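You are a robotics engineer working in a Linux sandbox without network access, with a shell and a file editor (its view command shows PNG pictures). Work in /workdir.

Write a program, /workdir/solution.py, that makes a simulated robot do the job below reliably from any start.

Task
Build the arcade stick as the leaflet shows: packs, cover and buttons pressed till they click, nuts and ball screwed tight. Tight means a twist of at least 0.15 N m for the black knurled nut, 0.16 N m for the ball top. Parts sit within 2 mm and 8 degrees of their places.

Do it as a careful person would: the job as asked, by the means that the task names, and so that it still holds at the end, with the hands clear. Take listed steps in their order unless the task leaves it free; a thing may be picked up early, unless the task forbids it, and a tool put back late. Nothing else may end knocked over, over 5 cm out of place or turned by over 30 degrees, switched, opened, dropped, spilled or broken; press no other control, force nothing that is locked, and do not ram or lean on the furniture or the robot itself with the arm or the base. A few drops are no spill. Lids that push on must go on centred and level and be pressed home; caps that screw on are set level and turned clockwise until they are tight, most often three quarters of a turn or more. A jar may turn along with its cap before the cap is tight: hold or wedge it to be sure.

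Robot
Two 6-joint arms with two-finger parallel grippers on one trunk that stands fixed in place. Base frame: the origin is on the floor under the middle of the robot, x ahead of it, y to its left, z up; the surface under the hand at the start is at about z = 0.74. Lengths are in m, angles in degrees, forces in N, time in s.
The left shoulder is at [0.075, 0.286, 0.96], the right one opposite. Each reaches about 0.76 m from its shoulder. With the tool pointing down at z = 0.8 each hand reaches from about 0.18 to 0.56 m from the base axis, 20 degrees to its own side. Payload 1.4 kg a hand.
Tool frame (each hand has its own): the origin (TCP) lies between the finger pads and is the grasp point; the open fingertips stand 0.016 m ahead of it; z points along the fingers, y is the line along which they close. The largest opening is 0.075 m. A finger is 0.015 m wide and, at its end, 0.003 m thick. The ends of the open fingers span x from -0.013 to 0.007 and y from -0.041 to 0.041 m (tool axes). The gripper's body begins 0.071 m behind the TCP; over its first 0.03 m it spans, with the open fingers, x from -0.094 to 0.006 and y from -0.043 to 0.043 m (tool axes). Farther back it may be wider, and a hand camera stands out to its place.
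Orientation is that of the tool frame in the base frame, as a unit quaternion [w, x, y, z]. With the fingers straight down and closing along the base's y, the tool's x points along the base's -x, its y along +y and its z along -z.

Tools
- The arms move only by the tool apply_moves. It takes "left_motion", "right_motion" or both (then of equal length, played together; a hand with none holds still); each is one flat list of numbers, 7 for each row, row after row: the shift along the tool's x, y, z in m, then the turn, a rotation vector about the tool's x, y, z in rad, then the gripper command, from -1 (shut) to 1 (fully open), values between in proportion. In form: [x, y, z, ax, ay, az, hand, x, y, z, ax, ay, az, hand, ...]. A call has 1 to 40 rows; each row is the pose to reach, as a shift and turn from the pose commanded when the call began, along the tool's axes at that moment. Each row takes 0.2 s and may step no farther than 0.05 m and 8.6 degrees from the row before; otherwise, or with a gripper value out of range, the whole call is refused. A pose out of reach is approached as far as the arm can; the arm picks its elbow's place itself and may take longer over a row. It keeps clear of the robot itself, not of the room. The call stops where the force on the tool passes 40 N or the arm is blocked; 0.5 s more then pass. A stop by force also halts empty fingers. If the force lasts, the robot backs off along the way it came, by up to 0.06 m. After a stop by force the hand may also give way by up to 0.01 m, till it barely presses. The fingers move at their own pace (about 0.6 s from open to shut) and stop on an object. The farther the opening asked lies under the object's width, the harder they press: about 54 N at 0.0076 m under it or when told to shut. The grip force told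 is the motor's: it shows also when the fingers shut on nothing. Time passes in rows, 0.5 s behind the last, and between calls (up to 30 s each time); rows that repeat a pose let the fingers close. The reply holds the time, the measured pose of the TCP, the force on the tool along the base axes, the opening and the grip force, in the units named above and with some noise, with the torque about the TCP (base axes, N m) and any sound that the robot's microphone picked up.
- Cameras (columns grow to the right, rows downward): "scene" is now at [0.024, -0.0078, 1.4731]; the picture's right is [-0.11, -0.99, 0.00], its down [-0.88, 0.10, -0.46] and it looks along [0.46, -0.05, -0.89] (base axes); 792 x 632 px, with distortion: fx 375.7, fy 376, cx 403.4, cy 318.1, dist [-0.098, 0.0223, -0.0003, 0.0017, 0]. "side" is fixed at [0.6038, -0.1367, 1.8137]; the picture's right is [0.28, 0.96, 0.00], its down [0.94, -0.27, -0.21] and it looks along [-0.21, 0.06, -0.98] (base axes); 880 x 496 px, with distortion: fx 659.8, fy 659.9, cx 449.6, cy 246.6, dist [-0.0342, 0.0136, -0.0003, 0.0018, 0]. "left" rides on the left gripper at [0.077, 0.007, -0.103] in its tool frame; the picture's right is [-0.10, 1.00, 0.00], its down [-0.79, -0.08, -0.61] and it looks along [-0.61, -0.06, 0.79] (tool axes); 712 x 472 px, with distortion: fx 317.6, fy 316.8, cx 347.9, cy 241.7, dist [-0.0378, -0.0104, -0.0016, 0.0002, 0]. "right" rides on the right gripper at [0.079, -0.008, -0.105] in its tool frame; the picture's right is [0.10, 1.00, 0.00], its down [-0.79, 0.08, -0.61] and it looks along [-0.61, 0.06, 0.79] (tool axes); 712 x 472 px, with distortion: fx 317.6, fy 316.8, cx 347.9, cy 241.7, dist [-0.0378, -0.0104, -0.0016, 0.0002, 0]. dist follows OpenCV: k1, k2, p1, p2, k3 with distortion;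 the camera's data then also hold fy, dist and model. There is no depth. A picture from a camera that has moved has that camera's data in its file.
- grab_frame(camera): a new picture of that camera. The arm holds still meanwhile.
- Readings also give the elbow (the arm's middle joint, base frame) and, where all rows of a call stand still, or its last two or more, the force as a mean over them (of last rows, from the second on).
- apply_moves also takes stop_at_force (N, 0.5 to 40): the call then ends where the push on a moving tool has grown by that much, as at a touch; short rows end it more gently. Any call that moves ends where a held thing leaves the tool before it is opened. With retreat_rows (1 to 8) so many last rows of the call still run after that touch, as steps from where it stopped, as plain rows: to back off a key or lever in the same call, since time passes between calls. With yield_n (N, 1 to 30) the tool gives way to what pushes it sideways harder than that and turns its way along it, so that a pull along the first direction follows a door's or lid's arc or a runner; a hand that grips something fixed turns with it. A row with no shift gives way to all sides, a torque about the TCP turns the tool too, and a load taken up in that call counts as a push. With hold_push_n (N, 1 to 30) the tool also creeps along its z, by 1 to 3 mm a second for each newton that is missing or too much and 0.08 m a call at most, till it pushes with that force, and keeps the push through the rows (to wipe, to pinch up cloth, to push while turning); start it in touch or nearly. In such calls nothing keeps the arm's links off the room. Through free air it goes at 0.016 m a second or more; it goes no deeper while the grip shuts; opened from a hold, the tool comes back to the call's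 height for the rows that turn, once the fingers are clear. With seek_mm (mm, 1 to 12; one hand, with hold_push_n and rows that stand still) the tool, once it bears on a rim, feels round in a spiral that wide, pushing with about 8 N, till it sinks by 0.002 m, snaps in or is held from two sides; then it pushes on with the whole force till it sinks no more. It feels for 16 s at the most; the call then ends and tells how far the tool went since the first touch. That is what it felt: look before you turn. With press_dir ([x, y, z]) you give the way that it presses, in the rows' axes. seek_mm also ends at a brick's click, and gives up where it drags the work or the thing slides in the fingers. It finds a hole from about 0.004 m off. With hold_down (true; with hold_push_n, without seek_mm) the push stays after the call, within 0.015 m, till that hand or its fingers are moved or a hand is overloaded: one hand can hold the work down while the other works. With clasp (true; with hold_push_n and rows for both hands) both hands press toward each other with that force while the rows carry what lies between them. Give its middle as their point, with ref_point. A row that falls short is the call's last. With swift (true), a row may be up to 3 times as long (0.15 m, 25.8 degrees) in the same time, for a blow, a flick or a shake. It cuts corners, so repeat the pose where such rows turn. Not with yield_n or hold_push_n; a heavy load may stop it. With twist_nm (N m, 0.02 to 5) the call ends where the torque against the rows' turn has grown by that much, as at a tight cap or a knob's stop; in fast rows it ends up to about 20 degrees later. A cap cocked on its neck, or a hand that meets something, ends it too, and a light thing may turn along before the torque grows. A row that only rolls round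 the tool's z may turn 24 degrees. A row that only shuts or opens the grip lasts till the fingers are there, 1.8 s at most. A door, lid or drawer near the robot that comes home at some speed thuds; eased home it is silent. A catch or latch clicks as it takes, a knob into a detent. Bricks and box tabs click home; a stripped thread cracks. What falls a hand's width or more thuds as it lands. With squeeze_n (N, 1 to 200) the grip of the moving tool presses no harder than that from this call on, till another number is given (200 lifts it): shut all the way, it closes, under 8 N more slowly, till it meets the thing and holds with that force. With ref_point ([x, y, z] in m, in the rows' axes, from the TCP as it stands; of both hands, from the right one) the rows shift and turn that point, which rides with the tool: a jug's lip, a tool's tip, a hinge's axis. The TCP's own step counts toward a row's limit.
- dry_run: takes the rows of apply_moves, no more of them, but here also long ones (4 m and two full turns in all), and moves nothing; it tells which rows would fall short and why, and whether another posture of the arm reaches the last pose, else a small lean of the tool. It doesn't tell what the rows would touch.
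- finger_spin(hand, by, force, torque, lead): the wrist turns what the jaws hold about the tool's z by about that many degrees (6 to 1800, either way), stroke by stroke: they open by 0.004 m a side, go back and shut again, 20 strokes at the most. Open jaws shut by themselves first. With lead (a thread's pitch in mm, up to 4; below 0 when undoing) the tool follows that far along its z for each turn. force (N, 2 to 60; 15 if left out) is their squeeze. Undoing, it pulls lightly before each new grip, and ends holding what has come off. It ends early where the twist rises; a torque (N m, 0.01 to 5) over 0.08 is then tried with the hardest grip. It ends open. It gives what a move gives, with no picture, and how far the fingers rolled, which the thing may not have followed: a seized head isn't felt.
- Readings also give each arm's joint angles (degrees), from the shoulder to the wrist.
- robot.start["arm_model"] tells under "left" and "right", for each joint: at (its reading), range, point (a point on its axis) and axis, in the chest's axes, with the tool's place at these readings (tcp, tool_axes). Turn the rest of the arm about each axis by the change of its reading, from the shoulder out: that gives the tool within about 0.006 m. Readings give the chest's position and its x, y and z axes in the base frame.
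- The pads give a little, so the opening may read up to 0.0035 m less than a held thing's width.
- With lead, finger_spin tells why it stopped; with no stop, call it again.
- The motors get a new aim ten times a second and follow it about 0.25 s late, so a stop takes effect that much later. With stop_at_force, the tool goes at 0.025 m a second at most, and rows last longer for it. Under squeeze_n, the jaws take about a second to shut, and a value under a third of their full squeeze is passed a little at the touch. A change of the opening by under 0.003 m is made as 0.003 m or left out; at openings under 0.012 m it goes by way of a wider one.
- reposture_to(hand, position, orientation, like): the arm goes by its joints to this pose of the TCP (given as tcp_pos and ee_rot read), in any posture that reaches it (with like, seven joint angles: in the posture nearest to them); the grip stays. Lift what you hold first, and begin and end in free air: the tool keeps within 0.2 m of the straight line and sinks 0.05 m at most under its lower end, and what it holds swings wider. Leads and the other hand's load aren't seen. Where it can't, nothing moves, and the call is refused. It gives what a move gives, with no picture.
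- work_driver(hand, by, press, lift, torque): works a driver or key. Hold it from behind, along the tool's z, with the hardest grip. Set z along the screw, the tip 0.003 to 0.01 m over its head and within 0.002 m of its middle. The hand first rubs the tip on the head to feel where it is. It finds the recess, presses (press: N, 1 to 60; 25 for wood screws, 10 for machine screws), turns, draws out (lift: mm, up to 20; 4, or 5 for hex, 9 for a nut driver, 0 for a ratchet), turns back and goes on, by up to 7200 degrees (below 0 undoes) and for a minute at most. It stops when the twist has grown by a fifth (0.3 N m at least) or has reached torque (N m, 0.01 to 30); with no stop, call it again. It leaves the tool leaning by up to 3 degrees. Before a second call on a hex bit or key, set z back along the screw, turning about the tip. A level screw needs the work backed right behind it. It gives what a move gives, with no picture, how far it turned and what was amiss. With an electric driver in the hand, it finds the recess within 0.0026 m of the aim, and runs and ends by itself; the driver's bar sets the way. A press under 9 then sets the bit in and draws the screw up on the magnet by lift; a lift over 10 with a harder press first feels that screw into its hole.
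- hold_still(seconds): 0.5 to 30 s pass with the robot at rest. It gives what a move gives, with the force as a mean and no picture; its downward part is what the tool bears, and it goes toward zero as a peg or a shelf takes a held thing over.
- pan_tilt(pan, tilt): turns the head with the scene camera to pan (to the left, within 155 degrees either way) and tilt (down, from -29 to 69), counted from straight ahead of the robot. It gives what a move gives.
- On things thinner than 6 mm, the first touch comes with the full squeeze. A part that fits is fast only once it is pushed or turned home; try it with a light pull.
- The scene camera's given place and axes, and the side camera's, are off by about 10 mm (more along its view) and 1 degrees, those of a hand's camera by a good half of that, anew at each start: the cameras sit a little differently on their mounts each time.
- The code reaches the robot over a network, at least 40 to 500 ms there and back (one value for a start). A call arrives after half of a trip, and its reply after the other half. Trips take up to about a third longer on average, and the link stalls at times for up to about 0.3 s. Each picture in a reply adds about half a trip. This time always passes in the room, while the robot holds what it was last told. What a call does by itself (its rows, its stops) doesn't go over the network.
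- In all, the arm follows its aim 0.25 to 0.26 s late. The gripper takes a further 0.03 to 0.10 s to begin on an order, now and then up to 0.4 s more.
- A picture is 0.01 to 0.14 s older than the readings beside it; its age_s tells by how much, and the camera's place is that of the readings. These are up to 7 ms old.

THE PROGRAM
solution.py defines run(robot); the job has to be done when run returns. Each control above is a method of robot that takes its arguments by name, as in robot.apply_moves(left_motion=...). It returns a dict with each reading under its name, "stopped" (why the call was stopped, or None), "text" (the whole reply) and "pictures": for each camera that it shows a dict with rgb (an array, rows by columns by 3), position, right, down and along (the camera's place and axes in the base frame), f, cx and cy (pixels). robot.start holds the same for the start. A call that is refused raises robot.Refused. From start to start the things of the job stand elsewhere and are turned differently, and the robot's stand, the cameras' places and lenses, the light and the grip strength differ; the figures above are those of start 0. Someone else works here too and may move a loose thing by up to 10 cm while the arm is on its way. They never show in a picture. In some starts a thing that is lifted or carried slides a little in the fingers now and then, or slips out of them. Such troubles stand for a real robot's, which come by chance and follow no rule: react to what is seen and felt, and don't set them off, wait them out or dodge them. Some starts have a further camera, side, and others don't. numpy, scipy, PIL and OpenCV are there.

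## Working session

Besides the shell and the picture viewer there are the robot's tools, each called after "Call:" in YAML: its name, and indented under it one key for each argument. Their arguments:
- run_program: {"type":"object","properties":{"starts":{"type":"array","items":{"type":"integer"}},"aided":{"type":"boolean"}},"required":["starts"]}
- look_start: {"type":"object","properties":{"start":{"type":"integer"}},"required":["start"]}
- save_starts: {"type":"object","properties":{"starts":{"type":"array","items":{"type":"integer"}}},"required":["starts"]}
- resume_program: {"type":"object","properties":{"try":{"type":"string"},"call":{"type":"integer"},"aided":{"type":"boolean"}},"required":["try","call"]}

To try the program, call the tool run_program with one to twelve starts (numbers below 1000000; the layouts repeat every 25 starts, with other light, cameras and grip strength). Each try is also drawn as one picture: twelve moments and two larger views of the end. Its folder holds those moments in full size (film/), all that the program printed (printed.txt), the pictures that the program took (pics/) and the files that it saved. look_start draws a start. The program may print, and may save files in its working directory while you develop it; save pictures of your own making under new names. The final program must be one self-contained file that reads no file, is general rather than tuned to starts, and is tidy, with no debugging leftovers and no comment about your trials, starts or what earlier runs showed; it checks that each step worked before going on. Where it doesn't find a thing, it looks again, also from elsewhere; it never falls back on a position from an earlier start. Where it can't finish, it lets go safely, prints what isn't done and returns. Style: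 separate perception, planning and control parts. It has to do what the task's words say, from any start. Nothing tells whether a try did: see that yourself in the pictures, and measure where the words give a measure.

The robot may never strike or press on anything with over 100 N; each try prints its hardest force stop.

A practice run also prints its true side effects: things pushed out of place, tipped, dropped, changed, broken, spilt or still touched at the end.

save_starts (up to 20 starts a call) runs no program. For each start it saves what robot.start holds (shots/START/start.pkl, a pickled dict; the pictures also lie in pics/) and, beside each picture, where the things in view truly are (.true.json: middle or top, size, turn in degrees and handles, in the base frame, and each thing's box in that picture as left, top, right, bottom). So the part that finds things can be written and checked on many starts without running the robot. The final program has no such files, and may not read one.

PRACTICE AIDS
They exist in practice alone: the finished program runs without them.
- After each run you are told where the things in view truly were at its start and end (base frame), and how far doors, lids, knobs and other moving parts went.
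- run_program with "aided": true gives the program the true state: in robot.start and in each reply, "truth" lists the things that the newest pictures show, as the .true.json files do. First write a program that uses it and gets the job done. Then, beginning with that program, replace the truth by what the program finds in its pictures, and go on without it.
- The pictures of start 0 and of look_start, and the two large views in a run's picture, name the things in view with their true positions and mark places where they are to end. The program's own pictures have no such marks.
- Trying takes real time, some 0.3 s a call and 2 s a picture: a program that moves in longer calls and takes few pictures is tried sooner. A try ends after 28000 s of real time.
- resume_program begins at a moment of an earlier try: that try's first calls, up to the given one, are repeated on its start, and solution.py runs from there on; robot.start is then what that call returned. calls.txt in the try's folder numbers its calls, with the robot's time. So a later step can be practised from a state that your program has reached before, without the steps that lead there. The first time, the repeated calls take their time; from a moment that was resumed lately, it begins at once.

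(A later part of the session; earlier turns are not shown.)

```bash
cd /workdir && cat src/e_pictures.py src/f_calibration.py src/g_world.py src/h_parts.py
```

```text
# ======================================================================================================================
# Perception: pictures and edge fitting
# ======================================================================================================================

LINEAR_LIGHT = ((np.arange(256) / 255.0) ** 2.2).astype(np.float32)
DARK_NOISE = 0.006
CLEAR_EDGE = 0.035


def sample(image, pixels, mode=cv2.INTER_LINEAR, border=cv2.BORDER_REPLICATE):
    pixels = np.asarray(pixels, np.float32)
    flat = pixels.reshape(-1, pixels.shape[-2], 2) if pixels.ndim > 2 else pixels[None]
    if not flat.size:
        return np.zeros(pixels.shape[:-1] + image.shape[2:], image.dtype)
    return cv2.remap(image, flat, None, mode, borderMode=border).reshape(pixels.shape[:-1] + image.shape[2:])


class Picture:
    """One picture, the pose of its camera, and which of its pixels show the scene unhindered."""

    def __init__(self, data):
        self.rgb = np.ascontiguousarray(data["rgb"], np.uint8)
        axes = np.array([data["right"], data["down"], data["along"]]).T
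        self.told = pose(Rotation.from_matrix(axes).as_matrix(), data["position"])
        self.camera = self.told
        self.focal = np.array([data["f"], data.get("fy", data["f"])])
        self.centre = np.array([data["cx"], data["cy"]])
        self.lens = np.array(data.get("dist", np.zeros(5)), float)
        self.light = cv2.GaussianBlur(LINEAR_LIGHT[self.rgb], (0, 0), 0.7)
        self.free = np.zeros(self.rgb.shape[:2], np.uint8)
        self.free[4:-4, 4:-4] = 1

    @property
    def eye(self):
        return place_of(self.camera)

    def project(self, points):
        local = (points - self.eye) @ self.camera[:3, :3]
        flat = np.clip(local[..., :2] / np.maximum(local[..., 2:], 1e-3), -20, 20)
        x, y = np.clip(flat[..., 0], -1.6, 1.6), np.clip(flat[..., 1], -1.6, 1.6)
        square = np.minimum(x * x + y * y, 2.6)
        k1, k2, p1, p2 = self.lens[:4]
        skew = np.stack([2 * p1 * x * y + p2 * (square + 2 * x * x), p1 * (square + 2 * y * y) + 2 * p2 * x * y], -1)
        return (flat * (1 + k1 * square + k2 * square ** 2)[..., None] + skew) * self.focal + self.centre

    def rays(self, pixels):
        matrix = np.array([[self.focal[0], 0, self.centre[0]], [0, self.focal[1], self.centre[1]], [0, 0, 1]])
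        flat = cv2.undistortPointsIter(np.array(pixels, float).reshape(-1, 1, 2), matrix, self.lens, None, None,
                                       (cv2.TERM_CRITERIA_COUNT, 20, 0))[:, 0]
        return unit(swing(self.camera, np.c_[flat, np.ones(len(flat))]))

    def on_level(self, pixels, z):
        rays = self.rays(pixels)
        return self.eye + rays * ((z - self.eye[2]) / np.minimum(rays[:, 2], -0.02))[:, None]

    def pixel_size(self, point):
        return norm(point - self.eye) / self.focal[0]

    def is_free(self, pixels, free=None):
        return sample(self.free if free is None else free, pixels, cv2.INTER_NEAREST, cv2.BORDER_CONSTANT) > 0

    def without(self, hulls, margin=2):
        """The free pixels, less those that the given convex pieces cover."""
        free = self.free.copy()
        for hull in hulls:
            hull = hull[(hull - self.eye) @ axis_of(self.camera) > 0.005]
            if len(hull) > 2:
                outline = cv2.convexHull(np.round(self.project(hull)).astype(np.int32))
                cv2.fillConvexPoly(free, outline, 0)
                cv2.polylines(free, [outline], True, 0, 2 * margin)
        return free

    def edge_lines(self, shape, frame):
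        """The shape's edges in view, their points, their pixels and the outward direction across each."""
        edges = shape.seen_from(carry(inverse(frame), self.eye))
        local = edges["point"] + 0.1 * MM * np.stack([0 * edges["point"], edges["tangent"], edges["outward"]])
        points = carry(frame, local)
        pixels, along, outward = self.project(points)
        across = unit(along - pixels)[:, ::-1] * [1, -1]
        across *= np.where(dot(outward - pixels, across) < 0, -1, 1)[:, None]
        return edges, points[0], pixels, across

    def edge_strength(self, edges, pixels, across, steps):
        """The change of colour at each half-pixel step across each edge, and its contrast of the expected sort."""
        steps = np.r_[steps[0] - [1, 0.5], steps, steps[-1] + [0.5, 1]]
        line, along = pixels[:, None] + steps[:, None] * across[:, None], across[:, None, ::-1] * [1, -1]
        profile = (sample(self.light, line - along) + sample(self.light, line) + sample(self.light, line + along)) / 3
        inside, outside = profile[:, :-4], profile[:, 4:]
        return norm(inside - outside), contrast_of(inside, outside, edges["tint"][:, None])

    def find_edges(self, edges, pixels, across, reach):
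        """How far from each predicted pixel the edge lies, and how clear it is, from 0 to 1."""
        steps = np.arange(-reach - 0.5, reach + 0.51, 0.5)
        strength, contrast = self.edge_strength(edges, pixels, across, steps)
        before, middle, after = strength[:, :-2], strength[:, 1:-1], strength[:, 2:]
        contrast = np.where((middle >= before) & (middle > after), np.maximum(contrast[:, 1:-1], 0), 0)
        best = (np.sqrt(contrast) * np.exp(-(steps[1:-1] / reach) ** 2)).argmax(1)
        rows = np.arange(len(best))
        before, middle, after, contrast = (values[rows, best] for values in (before, middle, after, contrast))
        offsets = steps[best + 1] + np.clip(0.25 * (before - after) / np.minimum(before - 2 * middle + after, -1e-9), -0.5, 0.5)
        return offsets, clearness(contrast)


def contrast_of(inside, outside, tints):
    """The contrast in the sense of each tint; without a tint, in either sense of brightness."""
    fall = np.log((inside + DARK_NOISE) / (outside + DARK_NOISE))
    return np.where(tints.any(-1), dot(fall, tints), abs(fall.mean(-1)))


def clearness(contrast):
    contrast = np.maximum(contrast - CLEAR_EDGE, 0)
    return contrast / (contrast + 2 * CLEAR_EDGE)


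@dataclass
class Fit:
    frame: np.ndarray
    information: np.ndarray
    support: float
    count: int


def offset_of(frame, reference):
    """The shift and the turn, both in the outer axes, that take `reference` to `frame`."""
    return np.concatenate([place_of(frame) - place_of(reference), untwist(frame @ inverse(reference))[..., 3:]], -1)


def nudged(frame, step):
    return pose(rotation_of(step[3:]) @ frame[:3, :3], place_of(frame) + step[:3])


def belief(shifts, turns, axes=np.eye(4)):
    """An information matrix from spreads in mm and degrees along the axes of a frame."""
    spreads = np.r_[np.broadcast_to(shifts, 3) * MM, np.broadcast_to(turns, 3) * DEG]
    both = np.kron(np.eye(2), axes[:3, :3])
    return both @ np.diag(spreads ** -2.0) @ both.T


def fit_pose(shape, views, frame, prior, expected=None, reaches=(5, 3, 2, 2)):
    """Pulls a shape onto the edges in `views`, pairs of a picture and its free pixels, against a prior."""
    expected = frame if expected is None else expected
    for reach in reaches:
        slopes, misses, weights, outer = [], [], [], []
        for picture, free in views:
            edges, points, pixels, across = picture.edge_lines(shape, frame)
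            shown = picture.is_free(pixels, free)
            if shown.sum() < 4:
                continue
            edges, points, pixels, across = edges[shown], points[shown], pixels[shown], across[shown]
            offsets, clear = picture.find_edges(edges, pixels, across, reach)
            slope = dot(picture.project(points + 1e-5 * np.eye(3)[:, None]) - pixels, across).T / 1e-5
            slopes.append(np.c_[slope, np.cross(points - place_of(frame), slope)])
            misses.append(offsets)
            weights.append(clear * np.where(edges["sort"] == MARK, 1, 0.5))
            outer.append(np.where(edges["sort"] == MARK, 1, 0.5))
        if not slopes:
            return Fit(frame, np.zeros((6, 6)), 0.0, 0)
        slopes, misses, weights, outer = map(np.concatenate, (slopes, misses, weights, outer))
        step, strayed = np.zeros(6), offset_of(frame, expected)
        for tolerance in (reach, reach / 2, reach / 4, reach / 4):
            trust = weights / (1 + ((misses - slopes @ step) / tolerance) ** 2) ** 2 / max(1.0, reach / 3) ** 2
            information = slopes.T @ (slopes * trust[:, None])
            step = np.linalg.solve(information + prior, slopes.T @ (trust * misses) - prior @ strayed)
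        frame = nudged(frame, step)
    agreement = weights * np.exp(-0.5 * ((misses - slopes @ step) / 0.7) ** 2)
    return Fit(frame, information, agreement.sum() / outer.sum(), len(misses))


def best_shift(shape, picture, free, frame, reach, stride=2.0):
    """Slides the shape's edges over the picture; gives the best score and the pose that goes with it."""
    edges, _, pixels, across = picture.edge_lines(shape, frame)
    every = max(1, len(edges) // 70)
    edges, pixels, across = edges[::every], pixels[::every], across[::every]
    steps = np.arange(-(reach // stride), reach // stride + 1) * stride
    shifts = grid(steps, steps)
    places = pixels + shifts[:, None]
    spread = max(1.0, 0.7 * stride) * across
    inside, outside = sample(picture.light, places - spread), sample(picture.light, places + spread)
    contrast = contrast_of(inside, outside, edges["tint"]) * np.where(edges["tint"].any(1), 1, 0.5)
    shown = picture.is_free(places, free)
    scores = (np.clip(contrast, -0.1, 0.6) * shown).sum(1) / np.maximum(shown.sum(1), 0.5 * len(edges) + 1)
    best = scores.argmax()
    return scores[best], slid(picture, frame, shifts[best])


def slid(picture, frame, pixels):
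    """The pose swung round the camera so that it shows that many pixels farther on."""
    origin = picture.project(place_of(frame))
    old, new = picture.rays([origin, origin + pixels])
    return moved(frame, (new - old) * norm(place_of(frame) - picture.eye))


# ======================================================================================================================
# Perception: the case, and the arms' calibration against it
# ======================================================================================================================

LOOSE_BELIEF = belief(30, 10)
POSE_NOISE = np.diag(np.r_[[0.4 * MM] * 3, [0.08 * DEG] * 3] ** 2)


def local_contrast(image, free):
    def smooth(width):
        return cv2.GaussianBlur(image * free, (0, 0), width) / (cv2.GaussianBlur(free, (0, 0), width) + 1e-4)
    return np.clip(smooth(1) - smooth(5), -0.5, 0.5) * free


def search_case(picture, free, guess, reach, yaws, lifts=(0.0,)):
    """Matches the pattern of the case's holes in a view from above that is made from the picture."""
    cell, half = 2 * MM, np.array([58, 85])
    pattern = np.full(2 * half + 1, 0.4, np.float32)
    outlines = [rectangle(95, 150)] + [circle(24) * 15 + at for at in LARGE_HOLES]
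    outlines += [circle(24) * 12 + at for at in SMALL_HOLES] + [rectangle(21.6, 21.6) + LEVER_HOLE]
    for index, outline in enumerate(outlines):
        cv2.fillConvexPoly(pattern, np.round((outline * MM / cell + half)[:, ::-1] * 16).astype(np.int32),
                           float(index == 0), shift=4)
    pattern = local_contrast(pattern, np.ones_like(pattern))
    extra = int(reach / cell)
    xs, ys = (np.arange(-n - extra, n + extra + 1) * cell for n in half)
    plane = grid(xs, ys, [0.0]).reshape(len(xs), len(ys), 3)
    grey, found = np.log(picture.light.mean(-1) + 0.02) / 2, []
    for yaw, lift in itertools.product(yaws, lifts):
        frame = guess @ turn(Z, yaw) @ shift(z=lift)
        pixels = picture.project(carry(frame, plane))
        view = local_contrast(sample(grey, pixels), picture.is_free(pixels, free).astype(np.float32))
        scores = cv2.matchTemplate(view, pattern, cv2.TM_CCORR)
        row, column = np.unravel_index(scores.argmax(), scores.shape)
        found.append((scores.max(), frame @ shift((row - extra) * cell, (column - extra) * cell)))
    return max(found, key=lambda item: item[0])[1]


def fit_case(picture, free, guess, reaches=(8, 5, 3, 2, 2)):
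    fit = fit_pose(CASE_FACE, [(picture, free)], guess, LOOSE_BELIEF, reaches=reaches)
    return fit if fit.support > 0.55 and fit.count > 70 else None


def camera_from_case(picture, fit, case):
    """The camera's pose that puts the fitted case at its known place, and the covariance of that pose."""
    lever = np.eye(6)
    lever[:3, 3:] = np.cross(np.eye(3), picture.eye - place_of(fit.frame)).T
    covariance = lever @ np.linalg.inv(fit.information + LOOSE_BELIEF) @ lever.T
    return case @ inverse(fit.frame) @ picture.camera, covariance


def fit_fingers(picture, tool, opening):
    """Where the fingers truly are in the hand's camera; `tool` is where they are told to be."""
    shape, free = finger_outline(opening), picture.free
    starts = [moved(tool, depth * axis_of(picture.camera)) for depth in np.arange(-20, 21, 4) * MM]
    _, frame = max((best_shift(shape, picture, free, start, 28, 1.5) for start in starts), key=lambda item: item[0])
    return fit_pose(shape, [(picture, free)], frame, belief(8, 0.6), pose(tool[:3, :3], place_of(frame)), (4, 3, 2, 2, 2))


class Calibration:
    """Where one arm's fingers and camera truly are for a reading of its joints.

    The terms are the joints' zero errors, their give under load and their play, and small poses of the shoulder,
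    the fingers and the camera. They are fitted to all that the hand's camera has seen of the case and the fingers.
    """

    POSE_UNITS = np.array([MM] * 3 + [DEG] * 3)
    EXPECTED = np.r_[np.zeros(6), [0.07, 0.04, 0.08, 0.33, 0.42, 0.3], [-0.14, -0.04, -0.01, -0.03, -0.07, -0.04],
                     -0.8 * DEG * np.eye(6)[4], np.zeros(12)]
    SPREADS = np.r_[[1, 1, 1, 3, 3, 3], [0.02, 0.03, 0.04, 0.12, 0.12, 0.1], [0.02] * 6,
                    [18, 15, 5, 0.4, 0.5, 0.8] * POSE_UNITS, [1, 1, 1, 0.2, 0.2, 0.2] * POSE_UNITS,
                    [5, 5, 8, 0.5, 0.5, 0.5] * POSE_UNITS]

    def __init__(self, hand, told_mount):
        self.hand, self.told_mount = hand, told_mount
        self.terms = self.EXPECTED.copy()
        self.sightings, self.finger_sightings = [], []

    def footing(self, terms):
        return about(shoulder_of(self.hand), twist(terms[..., 18:24]))

    def mount(self, terms=None):
        return self.told_mount @ twist((self.terms if terms is None else terms)[..., 30:36])

    def tool(self, joints, travel=0.0, terms=None):
        """`travel` tells which way each joint last went, from -1 to 1."""
        terms = self.terms if terms is None else terms
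        true = joints + terms[..., :6] + terms[..., 6:12] * gravity_torques(self.hand, joints) + terms[..., 12:18] * travel
        return self.footing(terms) @ chain(self.hand, true)[0] @ twist(terms[..., 24:30])

    def joints(self, tool, exact=True):
        true = solve_joints(self.hand, inverse(self.footing(self.terms)) @ tool @ inverse(twist(self.terms[24:30])))
        joints = true - self.terms[:6]
        return joints - self.terms[6:12] * gravity_torques(self.hand, np.nan_to_num(joints)) if exact else joints

    def add_fingers(self, picture, fit):
        root = np.linalg.cholesky(fit.information + belief(50, 20)).T
        self.finger_sightings.append((picture.camera, fit.frame, root))
        self.refit()

    def add_camera(self, joints, travel, camera, covariance):
        root = np.linalg.cholesky(np.linalg.inv(covariance + POSE_NOISE)).T
        self.sightings = self.sightings[:24] + self.sightings[24:][-30:] + [(joints, travel, camera, root)]
        self.refit()

    def misfits(self, terms):
        """Groups of whitened misfits, for each row of `terms`."""
        groups = [offset_of(camera @ inverse(self.mount(terms)), fingers) @ root.T
                  for camera, fingers, root in self.finger_sightings]
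        groups = np.stack(groups, 1) if groups else np.zeros((len(terms), 0, 6))
        if self.sightings:
            joints, travel, cameras, roots = map(np.array, zip(*self.sightings))
            predicted = self.tool(joints, travel, terms[:, None]) @ self.mount(terms[:, None])
            groups = np.concatenate([groups, (roots @ offset_of(predicted, cameras)[..., None])[..., 0]], 1)
        return groups

    def refit(self):
        probes = np.vstack([np.zeros(36), np.eye(36)]) * 1e-3 * self.SPREADS
        for rounds in range(8):
            groups = self.misfits(self.terms + probes)
            weights = np.ones(groups.shape[1]) if rounds == 0 else 1 / np.sqrt(1 + dot(groups[0], groups[0]) / 30)
            groups = (groups * weights[:, None]).reshape(len(probes), -1)
            slopes = (groups[1:] - groups[0]) / 1e-3
            step = -np.linalg.solve(slopes @ slopes.T + np.eye(36),
                                    slopes @ groups[0] + (self.terms - self.EXPECTED) / self.SPREADS)
            self.terms = self.terms + step * self.SPREADS
            if rounds and abs(step).max() < 0.02:
                break


# ======================================================================================================================
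# What is known of the bench
# ======================================================================================================================

@dataclass(eq=False)
class Part:
    kind: Kind
    frame: np.ndarray
    state: str = "loose"
    views: list = field(default_factory=list)
    support: float = 0.0
    turn_known: bool = True


@dataclass
class Obstacle:
    """Surfaces are exactly known and may be approached closely; all else is better given room."""
    shape: Shape
    frame: np.ndarray
    margin: float = 1.5 * MM
    is_surface: bool = False

    def __post_init__(self):
        corners = carry(self.frame, self.shape.corners)
        self.low, self.high, self.inward = corners.min(0), corners.max(0), inverse(self.frame)


def inside_by(area, points):
    """How far points lie inside a rectangle; below zero outside it."""
    return np.minimum(points[..., :2] - area[0], area[1] - points[..., :2]).min(-1)


class World:
    def __init__(self):
        self.case, self.parts, self.fixtures = None, [], [Obstacle(CHEST, np.eye(4), 12 * MM)]

    def set_case(self, case):
        self.case = case
        self.fixtures += [Obstacle(shape, case, 1 * MM, True) for shape in (MAT, TABLE, CASE_BODY)]
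        self.fixtures += [Obstacle(CASE_STUDS, case), Obstacle(PEGS, case), Obstacle(CARD, case, 5 * MM),
                          Obstacle(WASHER_STAND, case @ pose(place=WASHER_STAND_PLACE)),
                          Obstacle(LEAFLET, case @ LEAFLET_POSE, 8 * MM)]

    def on_bench(self, points):
        return carry(inverse(self.case), points)

    def obstacles(self, hand=None, but=None):
        shoulders = [Obstacle(SHOULDER, pose(place=shoulder_of(other)), 20 * MM) for other in SIDES if hand not in (None, other)]
        return self.fixtures + shoulders + [Obstacle(part.kind.shape, part.frame) for part in self.parts
                                            if part is not but and part.state != "held"]

    def floor(self, point):
        """The height of what lies under a point."""
        local = self.on_bench(point)
        if (abs(local[:2]) < CASE_BODY.pieces[0].half[:2]).all():
            return CASE_TOP
        if norm((local - WASHER_STAND_PLACE)[:2]) < 6 * MM:
            return WASHER_STAND_TOP
        return MAT_TOP if inside_by(MAT_AREA, local) > 0 else TABLE_TOP

    def resting(self, kind, attitude, point):
        """The pose of a part that is turned so and rests on what lies under the point."""
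        return pose(attitude[:3, :3], np.r_[point[:2], self.floor(point) + kind.shape.depth(attitude)])

    def hulls(self, but=None, loose=True):
        """The corners of each convex piece of the parts."""
        return [carry(part.frame, piece.corners) for part in self.parts for piece in part.kind.shape.pieces
                if part is not but and (loose or part.state != "loose")]


# ======================================================================================================================
# Perception: the parts
# ======================================================================================================================

def levelled(kind, frame):
    """The attitude in which the part can rest that is nearest to the given one."""
    up, ups = frame[2, :3], (np.array(kind.rests)[:, None] @ kind.spins)[..., 2, :3].reshape(-1, 3)
    nearest = ups[(ups @ up).argmax()]
    if kind.is_round:
        nearest = np.r_[unit(up[:2] + 1e-9) * norm(nearest[:2]), nearest[2]]
    return pose((swing_onto(swing(frame, nearest), Z) @ frame)[:3, :3], place_of(frame))


def refine_resting(world, kind, frame, views, reaches=(5, 3, 2, 2)):
    """Fits a loose part. It lies flat, unless it lies across the edge of the mat."""
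    flat = world.resting(kind, levelled(kind, frame), place_of(frame))
    fit = fit_pose(kind.shape, views, flat, belief((10, 10, 0.4), (1, 1, 25)), reaches=reaches)
    if abs(inside_by(MAT_AREA, world.on_bench(place_of(frame)))) < kind.shape.radius:
        tilted = fit_pose(kind.shape, views, frame, belief((10, 10, 3), (15, 15, 25)), reaches=reaches)
        fit = tilted if tilted.support > fit.support + 0.04 else fit
    return fit


def fit_held(picture, kind, tool, in_hand, play):
    """Fits a part between the fingers, where it may have slid by about `play` mm; gives its pose in the tool's frame."""
    frame = tool @ in_hand
    prior = belief((play, 0.4, play), (1, 1.5 * play, 1), tool)
    fit = fit_pose(kind.shape, [(picture, picture.free)], frame, prior, reaches=(max(4, 3 * play), 4, 3, 2, 2))
    return Fit(inverse(tool) @ fit.frame, fit.information, fit.support, fit.count)
```

```bash
cd /workdir && cat src/i_planning.py src/j_control.py
```

```text
# ======================================================================================================================
# Planning
# ======================================================================================================================

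HOVER = 0.035
FINGER_GAP = 5 * MM
AMPLE_ROOM = 0.02
REGRASP_COST = 6.0
PARKED = np.array([-40, 10, 90, 80, 90, -15.0])


def room_for(frames, spheres, obstacles):
    """For each pose of a set of spheres: the least room beyond each obstacle's margin, and to anything but surfaces."""
    centres, radii = carry(frames, spheres[:, :3]).reshape(-1, 3), np.tile(spheres[:, 3], len(frames))
    owners = np.repeat(np.arange(len(frames)), len(spheres))
    room, elbow_room = np.full((2, len(frames)), AMPLE_ROOM)
    if not len(frames):
        return room, elbow_room
    low, high = centres - radii[:, None], centres + radii[:, None]
    lowest, highest = low.min(0), high.max(0)
    for obstacle in obstacles:
        start, end = obstacle.low - obstacle.margin - AMPLE_ROOM, obstacle.high + obstacle.margin + AMPLE_ROOM
        if (lowest > end).any() or (highest < start).any():
            continue
        near = np.flatnonzero(low[:, 2] < end[2])
        near = near[((low[near] < end) & (high[near] > start)).all(1)]
        left = obstacle.shape.distance(carry(obstacle.inward, centres[near])) - radii[near] - obstacle.margin
        np.minimum.at(room, owners[near], left)
        if not obstacle.is_surface:
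            np.minimum.at(elbow_room, owners[near], left)
    return room, elbow_room


def strain(joints):
    """A cost that grows toward the joints' ends and toward a stretched arm, and is infinite beyond them."""
    margins = np.minimum(joints - JOINT_LIMITS[:, 0], JOINT_LIMITS[:, 1] - joints)
    margins[..., 2] -= 22
    cost = (np.clip(1 - margins / 20, 0, None) ** 2).sum(-1)
    return np.where(margins.min(-1) > 3, cost, np.inf)


def part_spheres(kind):
    corners = kind.shape.corners
    corners = corners[::3] if kind.is_round else np.vstack([corners, kind.shape.edges["point"][::4]])
    return np.c_[corners, np.full(len(corners), 1 * MM)]


class Planner:
    """Chooses poses and paths for one hand."""

    def __init__(self, world, calibration):
        self.world, self.calibration, self.hand = world, calibration, calibration.hand

    def reach_costs(self, tools):
        return strain(self.calibration.joints(tools, exact=False))

    def pose_costs(self, tools, opening, obstacles, hover=HOVER):
        """What it costs to come down to each pose from above with the fingers that far apart."""
        costs = np.where(axis_of(tools)[:, 2] < -0.45, 0.0, np.inf)
        for lift in (0, hover):
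            alive = np.flatnonzero(np.isfinite(costs))
            costs[alive] += self.reach_costs(moved(tools[alive], lift * Z)) / 2
        spheres = hand_spheres(opening)
        for lift, chosen in ((0, spheres[[0, 3, -1]]), (0, spheres), (hover / 2, spheres), (hover, spheres)):
            alive = np.flatnonzero(np.isfinite(costs))
            room, elbow_room = room_for(moved(tools[alive], lift * Z), chosen, obstacles)
            crowding = 3 * np.clip(1 - elbow_room / 0.008, 0, None) ** 2 * (chosen is spheres) / (1 + 2 * (lift > 0))
            costs[alive] += np.where(room > 0, crowding, np.inf)
        return costs + (angle_between(axis_of(tools), -Z) / 35) ** 2 + 4 * axis_of(tools, 1)[:, 2] ** 2

    def grasp_costs(self, kind, frame, obstacles, grasps=None, widths=None, finger_gap=FINGER_GAP, stroke=0):
        """For each grasp of a part at this pose: the cost and the tool's pose at the best spin.

        The hand is to be able to turn the part clockwise from there by `stroke` spins.
        """
        grasps, widths = (kind.grasps, kind.widths) if grasps is None else (grasps, widths)
        tools = (frame @ kind.spins)[:, None] @ grasps
        costs = np.empty(tools.shape[:2])
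        for width in np.unique(widths):
            chosen = widths == width
            costs[:, chosen] = self.pose_costs(tools[:, chosen].reshape(-1, 4, 4), width + 2 * finger_gap,
                                               obstacles).reshape(len(tools), -1)
        costs = np.mean([np.roll(costs, spins, 0) for spins in range(stroke + 1)], 0)
        best, columns = costs.argmin(0), np.arange(len(grasps))
        return costs[best, columns], tools[best, columns]

    def raised(self, joints, lift):
        """The posture that much higher: straight up where that is in reach, else tipped back at the shoulder."""
        tool = chain(self.hand, joints)[0]
        higher = solve_joints(self.hand, moved(tool, lift * Z))
        if strain(higher) < strain(joints) + 0.5:
            return higher
        return joints - np.eye(6)[1] * lift / max(0.2, norm((place_of(tool) - shoulder_of(self.hand))[:2])) / DEG

    def path(self, start, goal, spheres, but=None):
        """Joint postures from one to another, over whatever lies between."""
        obstacles, best = self.world.obstacles(self.hand, but), None
        for lift in (0, 0.02, 0.04, 0.06, 0.09, 0.12, 0.16, 0.2):
            first, last = self.raised(start, lift), self.raised(goal, lift)
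            count = int(abs(last - first).max() / 1.5) + 2
            room, _ = room_for(self.calibration.tool(np.linspace(first, last, count)), spheres, obstacles)
            wanted = np.minimum(0.015, np.minimum(room[0] + 0.002 * np.arange(count), room[-1] + 0.002 * np.arange(count)[::-1]))
            shortfall = (np.maximum(wanted, 0.004) - 0.001 - room).max()
            if best is None or shortfall < best[0]:
                best = shortfall, lift, first, last
            if shortfall <= 0:
                break
        _, lift, first, last = best
        return [first, last, goal] if lift else [goal]

    def practice_views(self, joints, count):
        """Postures that differ widely and all show the case, in a handy order."""
        yaw, pitch, lean, side, distance = grid(np.arange(0, 360, 20), range(-20, 51, 14), (-22, 0, 22), (-0.08, 0, 0.08), (0.2, 0.26)).T
        attitudes, eye = tool_pose(np.zeros(3), yaw, pitch) @ turn(X, lean), place_of(self.calibration.mount())
        sights = eye + np.outer(distance, [-np.sin(17 * DEG), 0, np.cos(17 * DEG)])
        targets = carry(self.world.case, np.outer(side, Y) - 0.01 * X)
        tools = moved(attitudes, targets - (attitudes[:, :3, :3] @ sights[..., None])[..., 0])
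        postures = self.calibration.joints(tools, exact=False)
        usable = (strain(postures) < 0.5) & (angle_between(place_of(tools @ pose(place=eye)) - targets, Z) < 42)
        spheres = hand_spheres(FULL_OPENING) + [0, 0, 0, 0.02]
        postures = postures[usable][room_for(tools[usable], spheres, self.world.obstacles(self.hand))[0] > 0.015]
        scaled = postures / [20, 25, 25, 30, 15, 60]
        chosen = [norm(scaled - scaled.mean(0)).argmin()]
        while len(chosen) < count:
            chosen.append(norm(scaled[:, None] - scaled[chosen]).min(1).argmax())
        tour = [joints]
        while chosen:
            tour.append(postures[chosen.pop(int(abs(postures[chosen] - tour[-1]).max(1).argmin()))])
        return tour[1:]

    def viewpoint(self, target, joints, distance=0.17, avoid=(), but=None, steepest=90):
        """A pose from which the hand's camera sees a point from above, from another side than the eyes in `avoid`."""
        yaw, pitch, ahead, scale = grid(np.arange(0, 360, 15), np.arange(-15, 61, 7.5), (9, 17, 25), (1, 1.25, 1.6)).T
        attitudes, eye = tool_pose(np.zeros(3), yaw, pitch), place_of(self.calibration.mount())
        sights = eye + (distance * scale)[:, None] * np.c_[-np.sin(ahead * DEG), 0 * ahead, np.cos(ahead * DEG)]
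        tools = moved(attitudes, target - (attitudes[:, :3, :3] @ sights[..., None])[..., 0])
        eyes = place_of(tools @ pose(place=eye))
        slant, postures = angle_between(eyes - target, Z), self.calibration.joints(tools, exact=False)
        costs = strain(postures) + ((slant - 90 + steepest) / 30) ** 2 + 3 * (scale - 1) + abs(ahead - 17) / 40
        costs += np.nan_to_num(abs(postures - joints).max(1)) / 120
        for other in avoid:
            costs += 6 * np.exp(-(angle_between(eyes - target, other - target) / 25) ** 2)
        order = np.argsort(costs)[:min(300, np.isfinite(costs).sum())]
        obstacles = self.world.obstacles(self.hand, but)
        costs[order] += np.where(room_for(tools[order], hand_spheres(FULL_OPENING), obstacles)[0] > 0.012, 0, np.inf)
        lines = target + (eyes[order, None] - target) * np.linspace(0.08, 0.9, 14)[:, None]
        room = room_for(pose(place=lines.reshape(-1, 3)), np.zeros((1, 4)), obstacles)[0].reshape(-1, 14)
        costs[order] += 8 * np.clip(1 - room.min(1) / 0.008, 0, 2)
        best = order[costs[order].argmin()] if len(order) else None
        return tools[best] if best is not None and np.isfinite(costs[best]) else None


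@dataclass
class Grasp:
    hand: str
    tool: np.ndarray
    width: float
    cost: float


class Route:
    """How a part gets to its seat: at once, or by being set down on the mat and taken again in another grasp."""

    def __init__(self, world, planners, part, step):
        self.world, self.planners, self.part, self.kind = world, planners, part, part.kind
        self.goal = world.case @ shift(z=step.let_go) @ step.seat
        self.stroke = 3 if step.finish == "screw" else 0
        self.seat_costs = {hand: self.at_seat(hand)[0] for hand in planners}
        self.stations = None

    def obstacles(self, hand):
        return self.world.obstacles(hand, self.part)

    def at_seat(self, hand, grasps=None, widths=None):
        costs, tools = self.planners[hand].grasp_costs(self.kind, self.goal, self.obstacles(hand), grasps, widths, 2.5 * MM,
                                                       self.stroke)
        return 1.5 * costs, tools

    def free_spots(self):
        """Roomy places on the mat, within easy reach of either hand or of both."""
        half = self.kind.shape.corners.max(0)[:2].min()
        spots = grid(*(np.arange(low + half + 0.012, high - half - 0.011, 0.012) for low, high in MAT_AREA.T), [0.0])
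        spots = carry(self.world.case, spots) * [1, 1, 0] + (MAT_TOP + 0.004) * Z
        upright = [obstacle for obstacle in self.world.obstacles(but=self.part) if obstacle.shape not in (MAT, TABLE)]
        room = np.min([obstacle.shape.distance(carry(obstacle.inward, spots)) for obstacle in upright], 0) - half
        base = np.where(room > 0.012, 3 * np.clip(1 - room / 0.05, 0, None) ** 2, np.inf)
        base += norm(spots - place_of(self.part.frame)) + norm(spots - place_of(self.goal))
        reach = [((norm((spots - shoulder_of(hand))[:, :2]) - 0.4) / 0.08) ** 2 for hand in SIDES]
        chosen = []
        for costs in (sum(reach), *reach, sum(reach), *reach):
            costs = costs + base + sum(np.where(norm(spots - spot) < 0.06, np.inf, 0) for spot in chosen)
            if np.isfinite(costs.min()):
                chosen.append(spots[costs.argmin()])
        return chosen

    def find_stations(self):
        """Resting poses on the mat, each with what is left to do from there."""
        kind, frames, risks = self.kind, [], []
        overturned = angle_between(axis_of(self.part.frame), Z) > 60
        for spot, (index, rest) in itertools.product(self.free_spots(), enumerate(kind.rests)):
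            if index and (not overturned or axis_of(rest)[2] < -0.99):
                continue
            level_axis = axis_of(rest)[2] > 0.99
            yaws = [0] if level_axis and kind.is_round else np.arange(0, 360 / (len(kind.spins) if level_axis else 1), 30)
            frames += [self.world.resting(kind, turn(Z, yaw) @ rest, spot) for yaw in yaws]
            risks += [1.5 * bool(index)] * len(yaws)
        frames, risks = np.reshape(frames, (-1, 4, 4)), np.array(risks)
        fits = room_for(frames, part_spheres(kind), self.world.obstacles(but=self.part))[1] > 0.005
        fits &= room_for(moved(frames, 0.01 * Z), part_spheres(kind), self.world.obstacles(but=self.part))[0] > 0.005
        self.stations, risks = frames[fits], risks[fits]
        self.tables = {hand: np.reshape([planner.grasp_costs(kind, frame, self.obstacles(hand))[0] for frame in self.stations],
                                        (-1, len(kind.grasps))) for hand, planner in self.planners.items()}
        self.values = np.full(len(self.stations), np.inf)
        for _ in range(4):
            self.values = REGRASP_COST + risks + np.min([(table + kind.costs + self.costs_to_go(hand)).min(1)
                                                         for hand, table in self.tables.items()], 0)

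    def costs_to_go(self, hand, direct_cost=0.0):
        costs = self.seat_costs[hand] + direct_cost
        if self.stations is not None and len(self.stations):
            costs = np.minimum(costs, (self.tables[hand] + self.values[:, None]).min(0))
        return costs

    def grasp(self, direct_cost=0.0, favoured=None):
        """The best first grasp. `direct_cost` weighs against going straight to the seat."""
        picks = {hand: planner.grasp_costs(self.kind, self.part.frame, self.obstacles(hand))
                 for hand, planner in self.planners.items()}
        while True:
            options = []
            for hand, (costs, tools) in picks.items():
                costs = costs + self.kind.costs + self.costs_to_go(hand, direct_cost)
                if favoured is not None:
                    costs = costs + (1.0 if hand != favoured.hand else np.minimum(gap(tools, favoured.tool)[1] / 20, 1))
                options.append(Grasp(hand, tools[costs.argmin()], self.kind.widths[costs.argmin()], costs.min()))
            best = min(options, key=lambda option: option.cost)
            if best.cost < REGRASP_COST + 1 or self.stations is not None:
                return best if np.isfinite(best.cost) else None
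            self.find_stations()

    def destination(self, hand, grasp, width, direct_cost=0.0):
        """For a part in the hand: the tool's pose for letting go, and whether that is at the seat."""
        grasps, widths = grasp[None], np.array([width])
        (cost,), (tool,) = self.at_seat(hand, grasps, widths)
        best = cost + direct_cost, tool, True
        if best[0] > REGRASP_COST:
            if self.stations is None:
                self.find_stations()
            for frame, value in sorted(zip(self.stations, self.values), key=lambda item: item[1]):
                if value < best[0]:
                    (cost,), (tool,) = self.planners[hand].grasp_costs(self.kind, moved(frame, 1.5 * MM * Z), self.obstacles(hand),
                                                                       grasps, widths, 2.5 * MM)
                    best = min(best, (cost + value, tool, False), key=lambda option: option[0])
        return best[1:] if np.isfinite(best[0]) else (None, False)


# ======================================================================================================================
# Control
# ======================================================================================================================

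STIFFNESS = np.array([80, 80, 80, 10, 10, 10]) * DEG
FRICTION = np.array([0.27, 0.9, 0.58, 0.66, 0.58, 0.38])
SAG = np.array([0.0, 0.15, 0.08, 0.06, 0.0, 0.02])
BACKLASH = 0.14
ROW_SHIFT, ROW_TURN, SWIFT_TURN, ROWS_PER_CALL = 0.048, 8.4, 20.0, 40
WHOLE_ARM, WRIST_ONLY, SHOULDER_ONLY = np.array([1, -1, 1, 1, 1, 1]), np.array([0, 0, 0, 1, 1, 1]), np.eye(6)[1]


def shaken(postures, first, last):
    """Aims that swing round the postures by some times the joints' friction, so that the joints don't stick."""
    swings = np.linspace(first, last, len(postures)) * (-1) ** np.arange(len(postures))
    return postures - SAG + swings[:, None] * FRICTION * WHOLE_ARM


def settling(posture, first=1.9, count=10):
    """Aims that bring the joints to rest right on a posture."""
    return [*shaken(np.tile(posture, (count, 1)), first, 0.7), posture - SAG]


class Mishap(Exception):
    """A step did not go as planned and has to be taken up again."""


class Arm:
    """Drives one arm by its joints. They are soft and they stick, so where they are differs from their aim."""

    def __init__(self, robot, hand):
        self.robot, self.hand = robot, hand
        self.read(robot.start)
        self.aim, self.opening_aim, self.travel = self.joints, FULL_OPENING, np.zeros(6)
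        self.aim_known = False

    def read(self, reply):
        """Takes the joint angles, and makes them finer by the tool's pose, which is told with more digits."""
        rough = np.delete(reply[f"{self.hand}_joint angles"], 2)
        rotation = Rotation.from_quat(np.roll(reply[f"{self.hand}_ee_rot"], -1)).as_matrix()
        miss = offset_of(pose(rotation, reply[f"{self.hand}_tcp_pos"]), chain(self.hand, rough)[0])
        weights = np.repeat([1 / 3e-5, 1 / 6e-4], 3)
        slopes = np.vstack([jacobian(self.hand, rough) * DEG * weights[:, None], np.eye(6) / 0.03])
        self.joints = rough + np.linalg.lstsq(slopes, np.r_[miss * weights, np.zeros(6)], rcond=None)[0]
        self.opening, self.reply = reply[f"{self.hand}_gripper_width"], reply

    def within_row_limits(self, postures, most_turn):
        rows = [self.aim]
        for posture in postures:
            for count in itertools.count(1):
                steps = np.linspace(rows[-1], posture, count + 1)
                tools = chain(self.hand, steps)[0]
                shifts, turns = gap(tools[:-1], tools[1:])
                if shifts.max() < ROW_SHIFT and turns.max() < most_turn:
                    break
            rows += list(steps[1:])
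        return np.array(rows[1:])

    def play(self, postures, opening=None, **options):
        """Aims at one posture after the other; tells whether it got through them."""
        self.opening_aim = self.opening_aim if opening is None else float(np.clip(opening, 0, FULL_OPENING))
        postures = self.within_row_limits(postures, SWIFT_TURN if options.get("swift") else ROW_TURN)
        for chunk in np.split(postures, range(ROWS_PER_CALL, len(postures), ROWS_PER_CALL)):
            steps = untwist(inverse(chain(self.hand, self.aim)[0]) @ chain(self.hand, chunk)[0])
            rows = np.c_[steps, np.full(len(steps), 2 * self.opening_aim / FULL_OPENING - 1)]
            joints = self.joints
            self.read(self.robot.apply_moves(**{f"{self.hand}_motion": rows.ravel().tolist()}, **options))
            note("play", hand=self.hand, aims=chunk, joints=self.joints, options=options, text=self.reply["text"], stopped=self.reply["stopped"])  # dev
            if self.reply["stopped"] or "out of reach" in self.reply["text"]:
                self.aim, self.aim_known = self.joints, False
                return False
            self.aim = chunk[-1]
            for aim in chunk:
                joints, before = np.clip(joints, aim - FRICTION, aim + FRICTION), joints
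                self.travel = np.clip(self.travel + (joints - before) / BACKLASH, -1, 1)
        return True

    def find_aim(self, posture):
        """Goes to a posture by a command that does not build on the last one."""
        tool = chain(self.hand, posture)[0]
        quaternion = np.roll(Rotation.from_matrix(tool[:3, :3]).as_quat(), 1)
        self.read(self.robot.reposture_to(hand=self.hand, position=place_of(tool).tolist(), orientation=quaternion.tolist(),
                                          like=np.insert(posture, 2, 0).tolist()))
        note("find_aim", hand=self.hand, aims=posture[None], joints=self.joints, text=self.reply["text"], stopped=self.reply["stopped"])  # dev
        self.aim, self.aim_known = posture, True

    def lead(self, postures):
        """The aims that pull the joints through the postures against their friction."""
        steps = np.diff(np.vstack([self.joints, postures]), axis=0)
        heading, aims = np.zeros(6), []
        for posture, step in zip(postures, steps):
            heading = np.clip(heading + step / 0.3, -1, 1)
            aims.append(posture - SAG + FRICTION * heading)
        return np.array(aims)

    def bearing(self, posture, force=np.zeros(3), torque=np.zeros(3)):
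        """The aim at which the tool, held up at `posture`, exerts a force and a torque."""
        return posture + jacobian(self.hand, posture).T @ np.r_[force, torque] / STIFFNESS

    def clicked(self):
        return any(sound in line for line in self.reply["text"].splitlines() if line.startswith("heard") for sound in ("snap", "click"))


class Hand:
    """An arm with its camera and its calibration: it moves the fingers to where they truly are to be."""

    def __init__(self, robot, name, world):
        self.robot, self.name, self.world = robot, name, world
        self.arm = Arm(robot, name)
        picture, tool = Picture(robot.start["pictures"][name]), chain(name, self.arm.joints)[0]
        self.calibration = Calibration(name, inverse(tool) @ picture.told)
        self.calibration.add_fingers(picture, fit_fingers(picture, tool, self.arm.opening))
        self.planner = Planner(world, self.calibration)
        self.correction = np.eye(4)
        self.part, self.in_hand, self.width = None, np.eye(4), 0.0

    def tool_at(self, joints):
        return self.correction @ self.calibration.tool(joints, self.arm.travel)

    def joints_at(self, tools):
        return self.calibration.joints(inverse(self.correction) @ tools) - self.calibration.terms[12:18] * self.arm.travel

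    @property
    def tool(self):
        return self.tool_at(self.arm.joints)

    def spheres(self):
        spheres = hand_spheres(max(self.arm.opening, self.arm.opening_aim))
        if self.part is None:
            return spheres
        load = part_spheres(self.part.kind)
        return np.vstack([spheres, np.c_[carry(self.in_hand, load[:, :3]), load[:, 3]]])

    def look(self):
        """A picture with its camera's true pose. What it shows of the case also improves the calibration."""
        arm, calibration, world = self.arm, self.calibration, self.world
        picture = Picture(self.robot.grab_frame(camera=self.name)["pictures"][self.name])
        joints = arm.joints
        tool = calibration.tool(joints, arm.travel)
        picture.camera = tool @ calibration.mount()
        picture.free = picture.without([carry(tool, hull) for hull in hand_hulls(arm.opening)], 3)
        if self.part is not None:
            self.part.frame = tool @ self.in_hand
        free = picture.without(world.hulls(loose=False), 4)
        practised = len(calibration.sightings) > 2
        fit = fit_case(picture, free, world.case) if practised else None
        if fit is None and len(calibration.sightings) < 8:
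            fit = fit_case(picture, free, search_case(picture, free, world.case, 0.06, range(-6, 7, 3), (-0.015, 0, 0.015)))
        predicted = picture.camera  # dev
        if fit is not None:
            camera, covariance = camera_from_case(picture, fit, world.case)
            calibration.add_camera(joints, arm.travel, camera, covariance)
            picture.camera = calibration.tool(joints, arm.travel) @ calibration.mount()
            picture.camera = nudged(picture.camera, POSE_NOISE @ np.linalg.solve(POSE_NOISE + covariance, offset_of(camera, picture.camera)))
        self.correction = picture.camera @ inverse(calibration.tool(joints, arm.travel) @ calibration.mount())
        picture.tool = picture.camera @ inverse(calibration.mount())
        note("look", picture=picture, hand=self.name, joints=joints, travel=arm.travel, predicted=predicted, opening=arm.opening, seen=fit and (camera, covariance, fit.support, fit.count))  # dev
        return picture

    def follow(self, postures, opening=None, **options):
        if not self.arm.play(postures, opening, **options):
            raise Mishap(f"the {self.name} arm was stopped: {self.arm.reply['stopped']}")

    def go_by_joints(self, goal, opening=None, settle=False):
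        """A free move, over whatever lies between; it pauses at the corners so as not to cut them."""
        if not np.isfinite(goal).all():
            raise Mishap(f"a pose is out of the {self.name} arm's reach")
        if not self.arm.aim_known:
            self.arm.find_aim(self.arm.joints)
        self.correction = np.eye(4)
        self.arm.opening_aim = self.arm.opening_aim if opening is None else opening
        corners = self.planner.path(self.arm.joints, goal, self.spheres(), self.part)
        self.follow([*np.repeat(corners, 2, 0), *(settling(goal) if settle else [])], opening, swift=self.part is None)

    def go(self, tool, opening=None, settle=False):
        self.go_by_joints(self.calibration.joints(tool), opening, settle)

    def park(self):
        if abs(self.arm.joints - PARKED).max() > 5:
            self.go_by_joints(PARKED)

    def line(self, start, goal, step):
        distance, angle = gap(start, goal)
        count = int(max(distance / step, angle / 5)) + 1
        postures = self.joints_at(between(start, goal, np.arange(1, count + 1) / count))
        if not np.isfinite(postures).all():
            raise Mishap(f"a pose is out of the {self.name} arm's reach")
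        return postures

    def glide(self, goal, step=5 * MM, settle=False):
        """A straight, slow move."""
        postures = self.line(self.tool, goal, step)
        aims = self.arm.lead(postures)
        self.follow([*aims[:-1], *settling(postures[-1])] if settle else aims)

    def rise(self, height, step=12 * MM):
        aims = self.arm.lead(np.array([self.planner.raised(self.arm.joints, lift) for lift in
                                       np.linspace(0, height, int(height / step) + 2)[1:]]))
        self.follow(aims)

    def grip(self, opening, squeeze=None):
        options = {} if squeeze is None else {"squeeze_n": squeeze}
        self.arm.play([self.arm.aim], opening, **options)

    def swung(self, joints, point, height):
        """The posture in which the shoulder alone has brought a point of the tool to a height."""
        for _ in range(2):
            heights = carry(self.tool_at(joints + np.outer([0, 0.1], SHOULDER_ONLY)), point[None])[:, 0, 2]
            joints = joints + SHOULDER_ONLY * 0.1 * (height - heights[0]) / (heights[1] - heights[0])
        return joints

    def miss(self, joints, in_hand, goal):
        """The error of a frame that rides with the tool when the shoulder has swung it down to its goal."""
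        return offset_of(self.tool_at(self.swung(joints, place_of(in_hand), goal[2, 3])) @ in_hand, goal)
```

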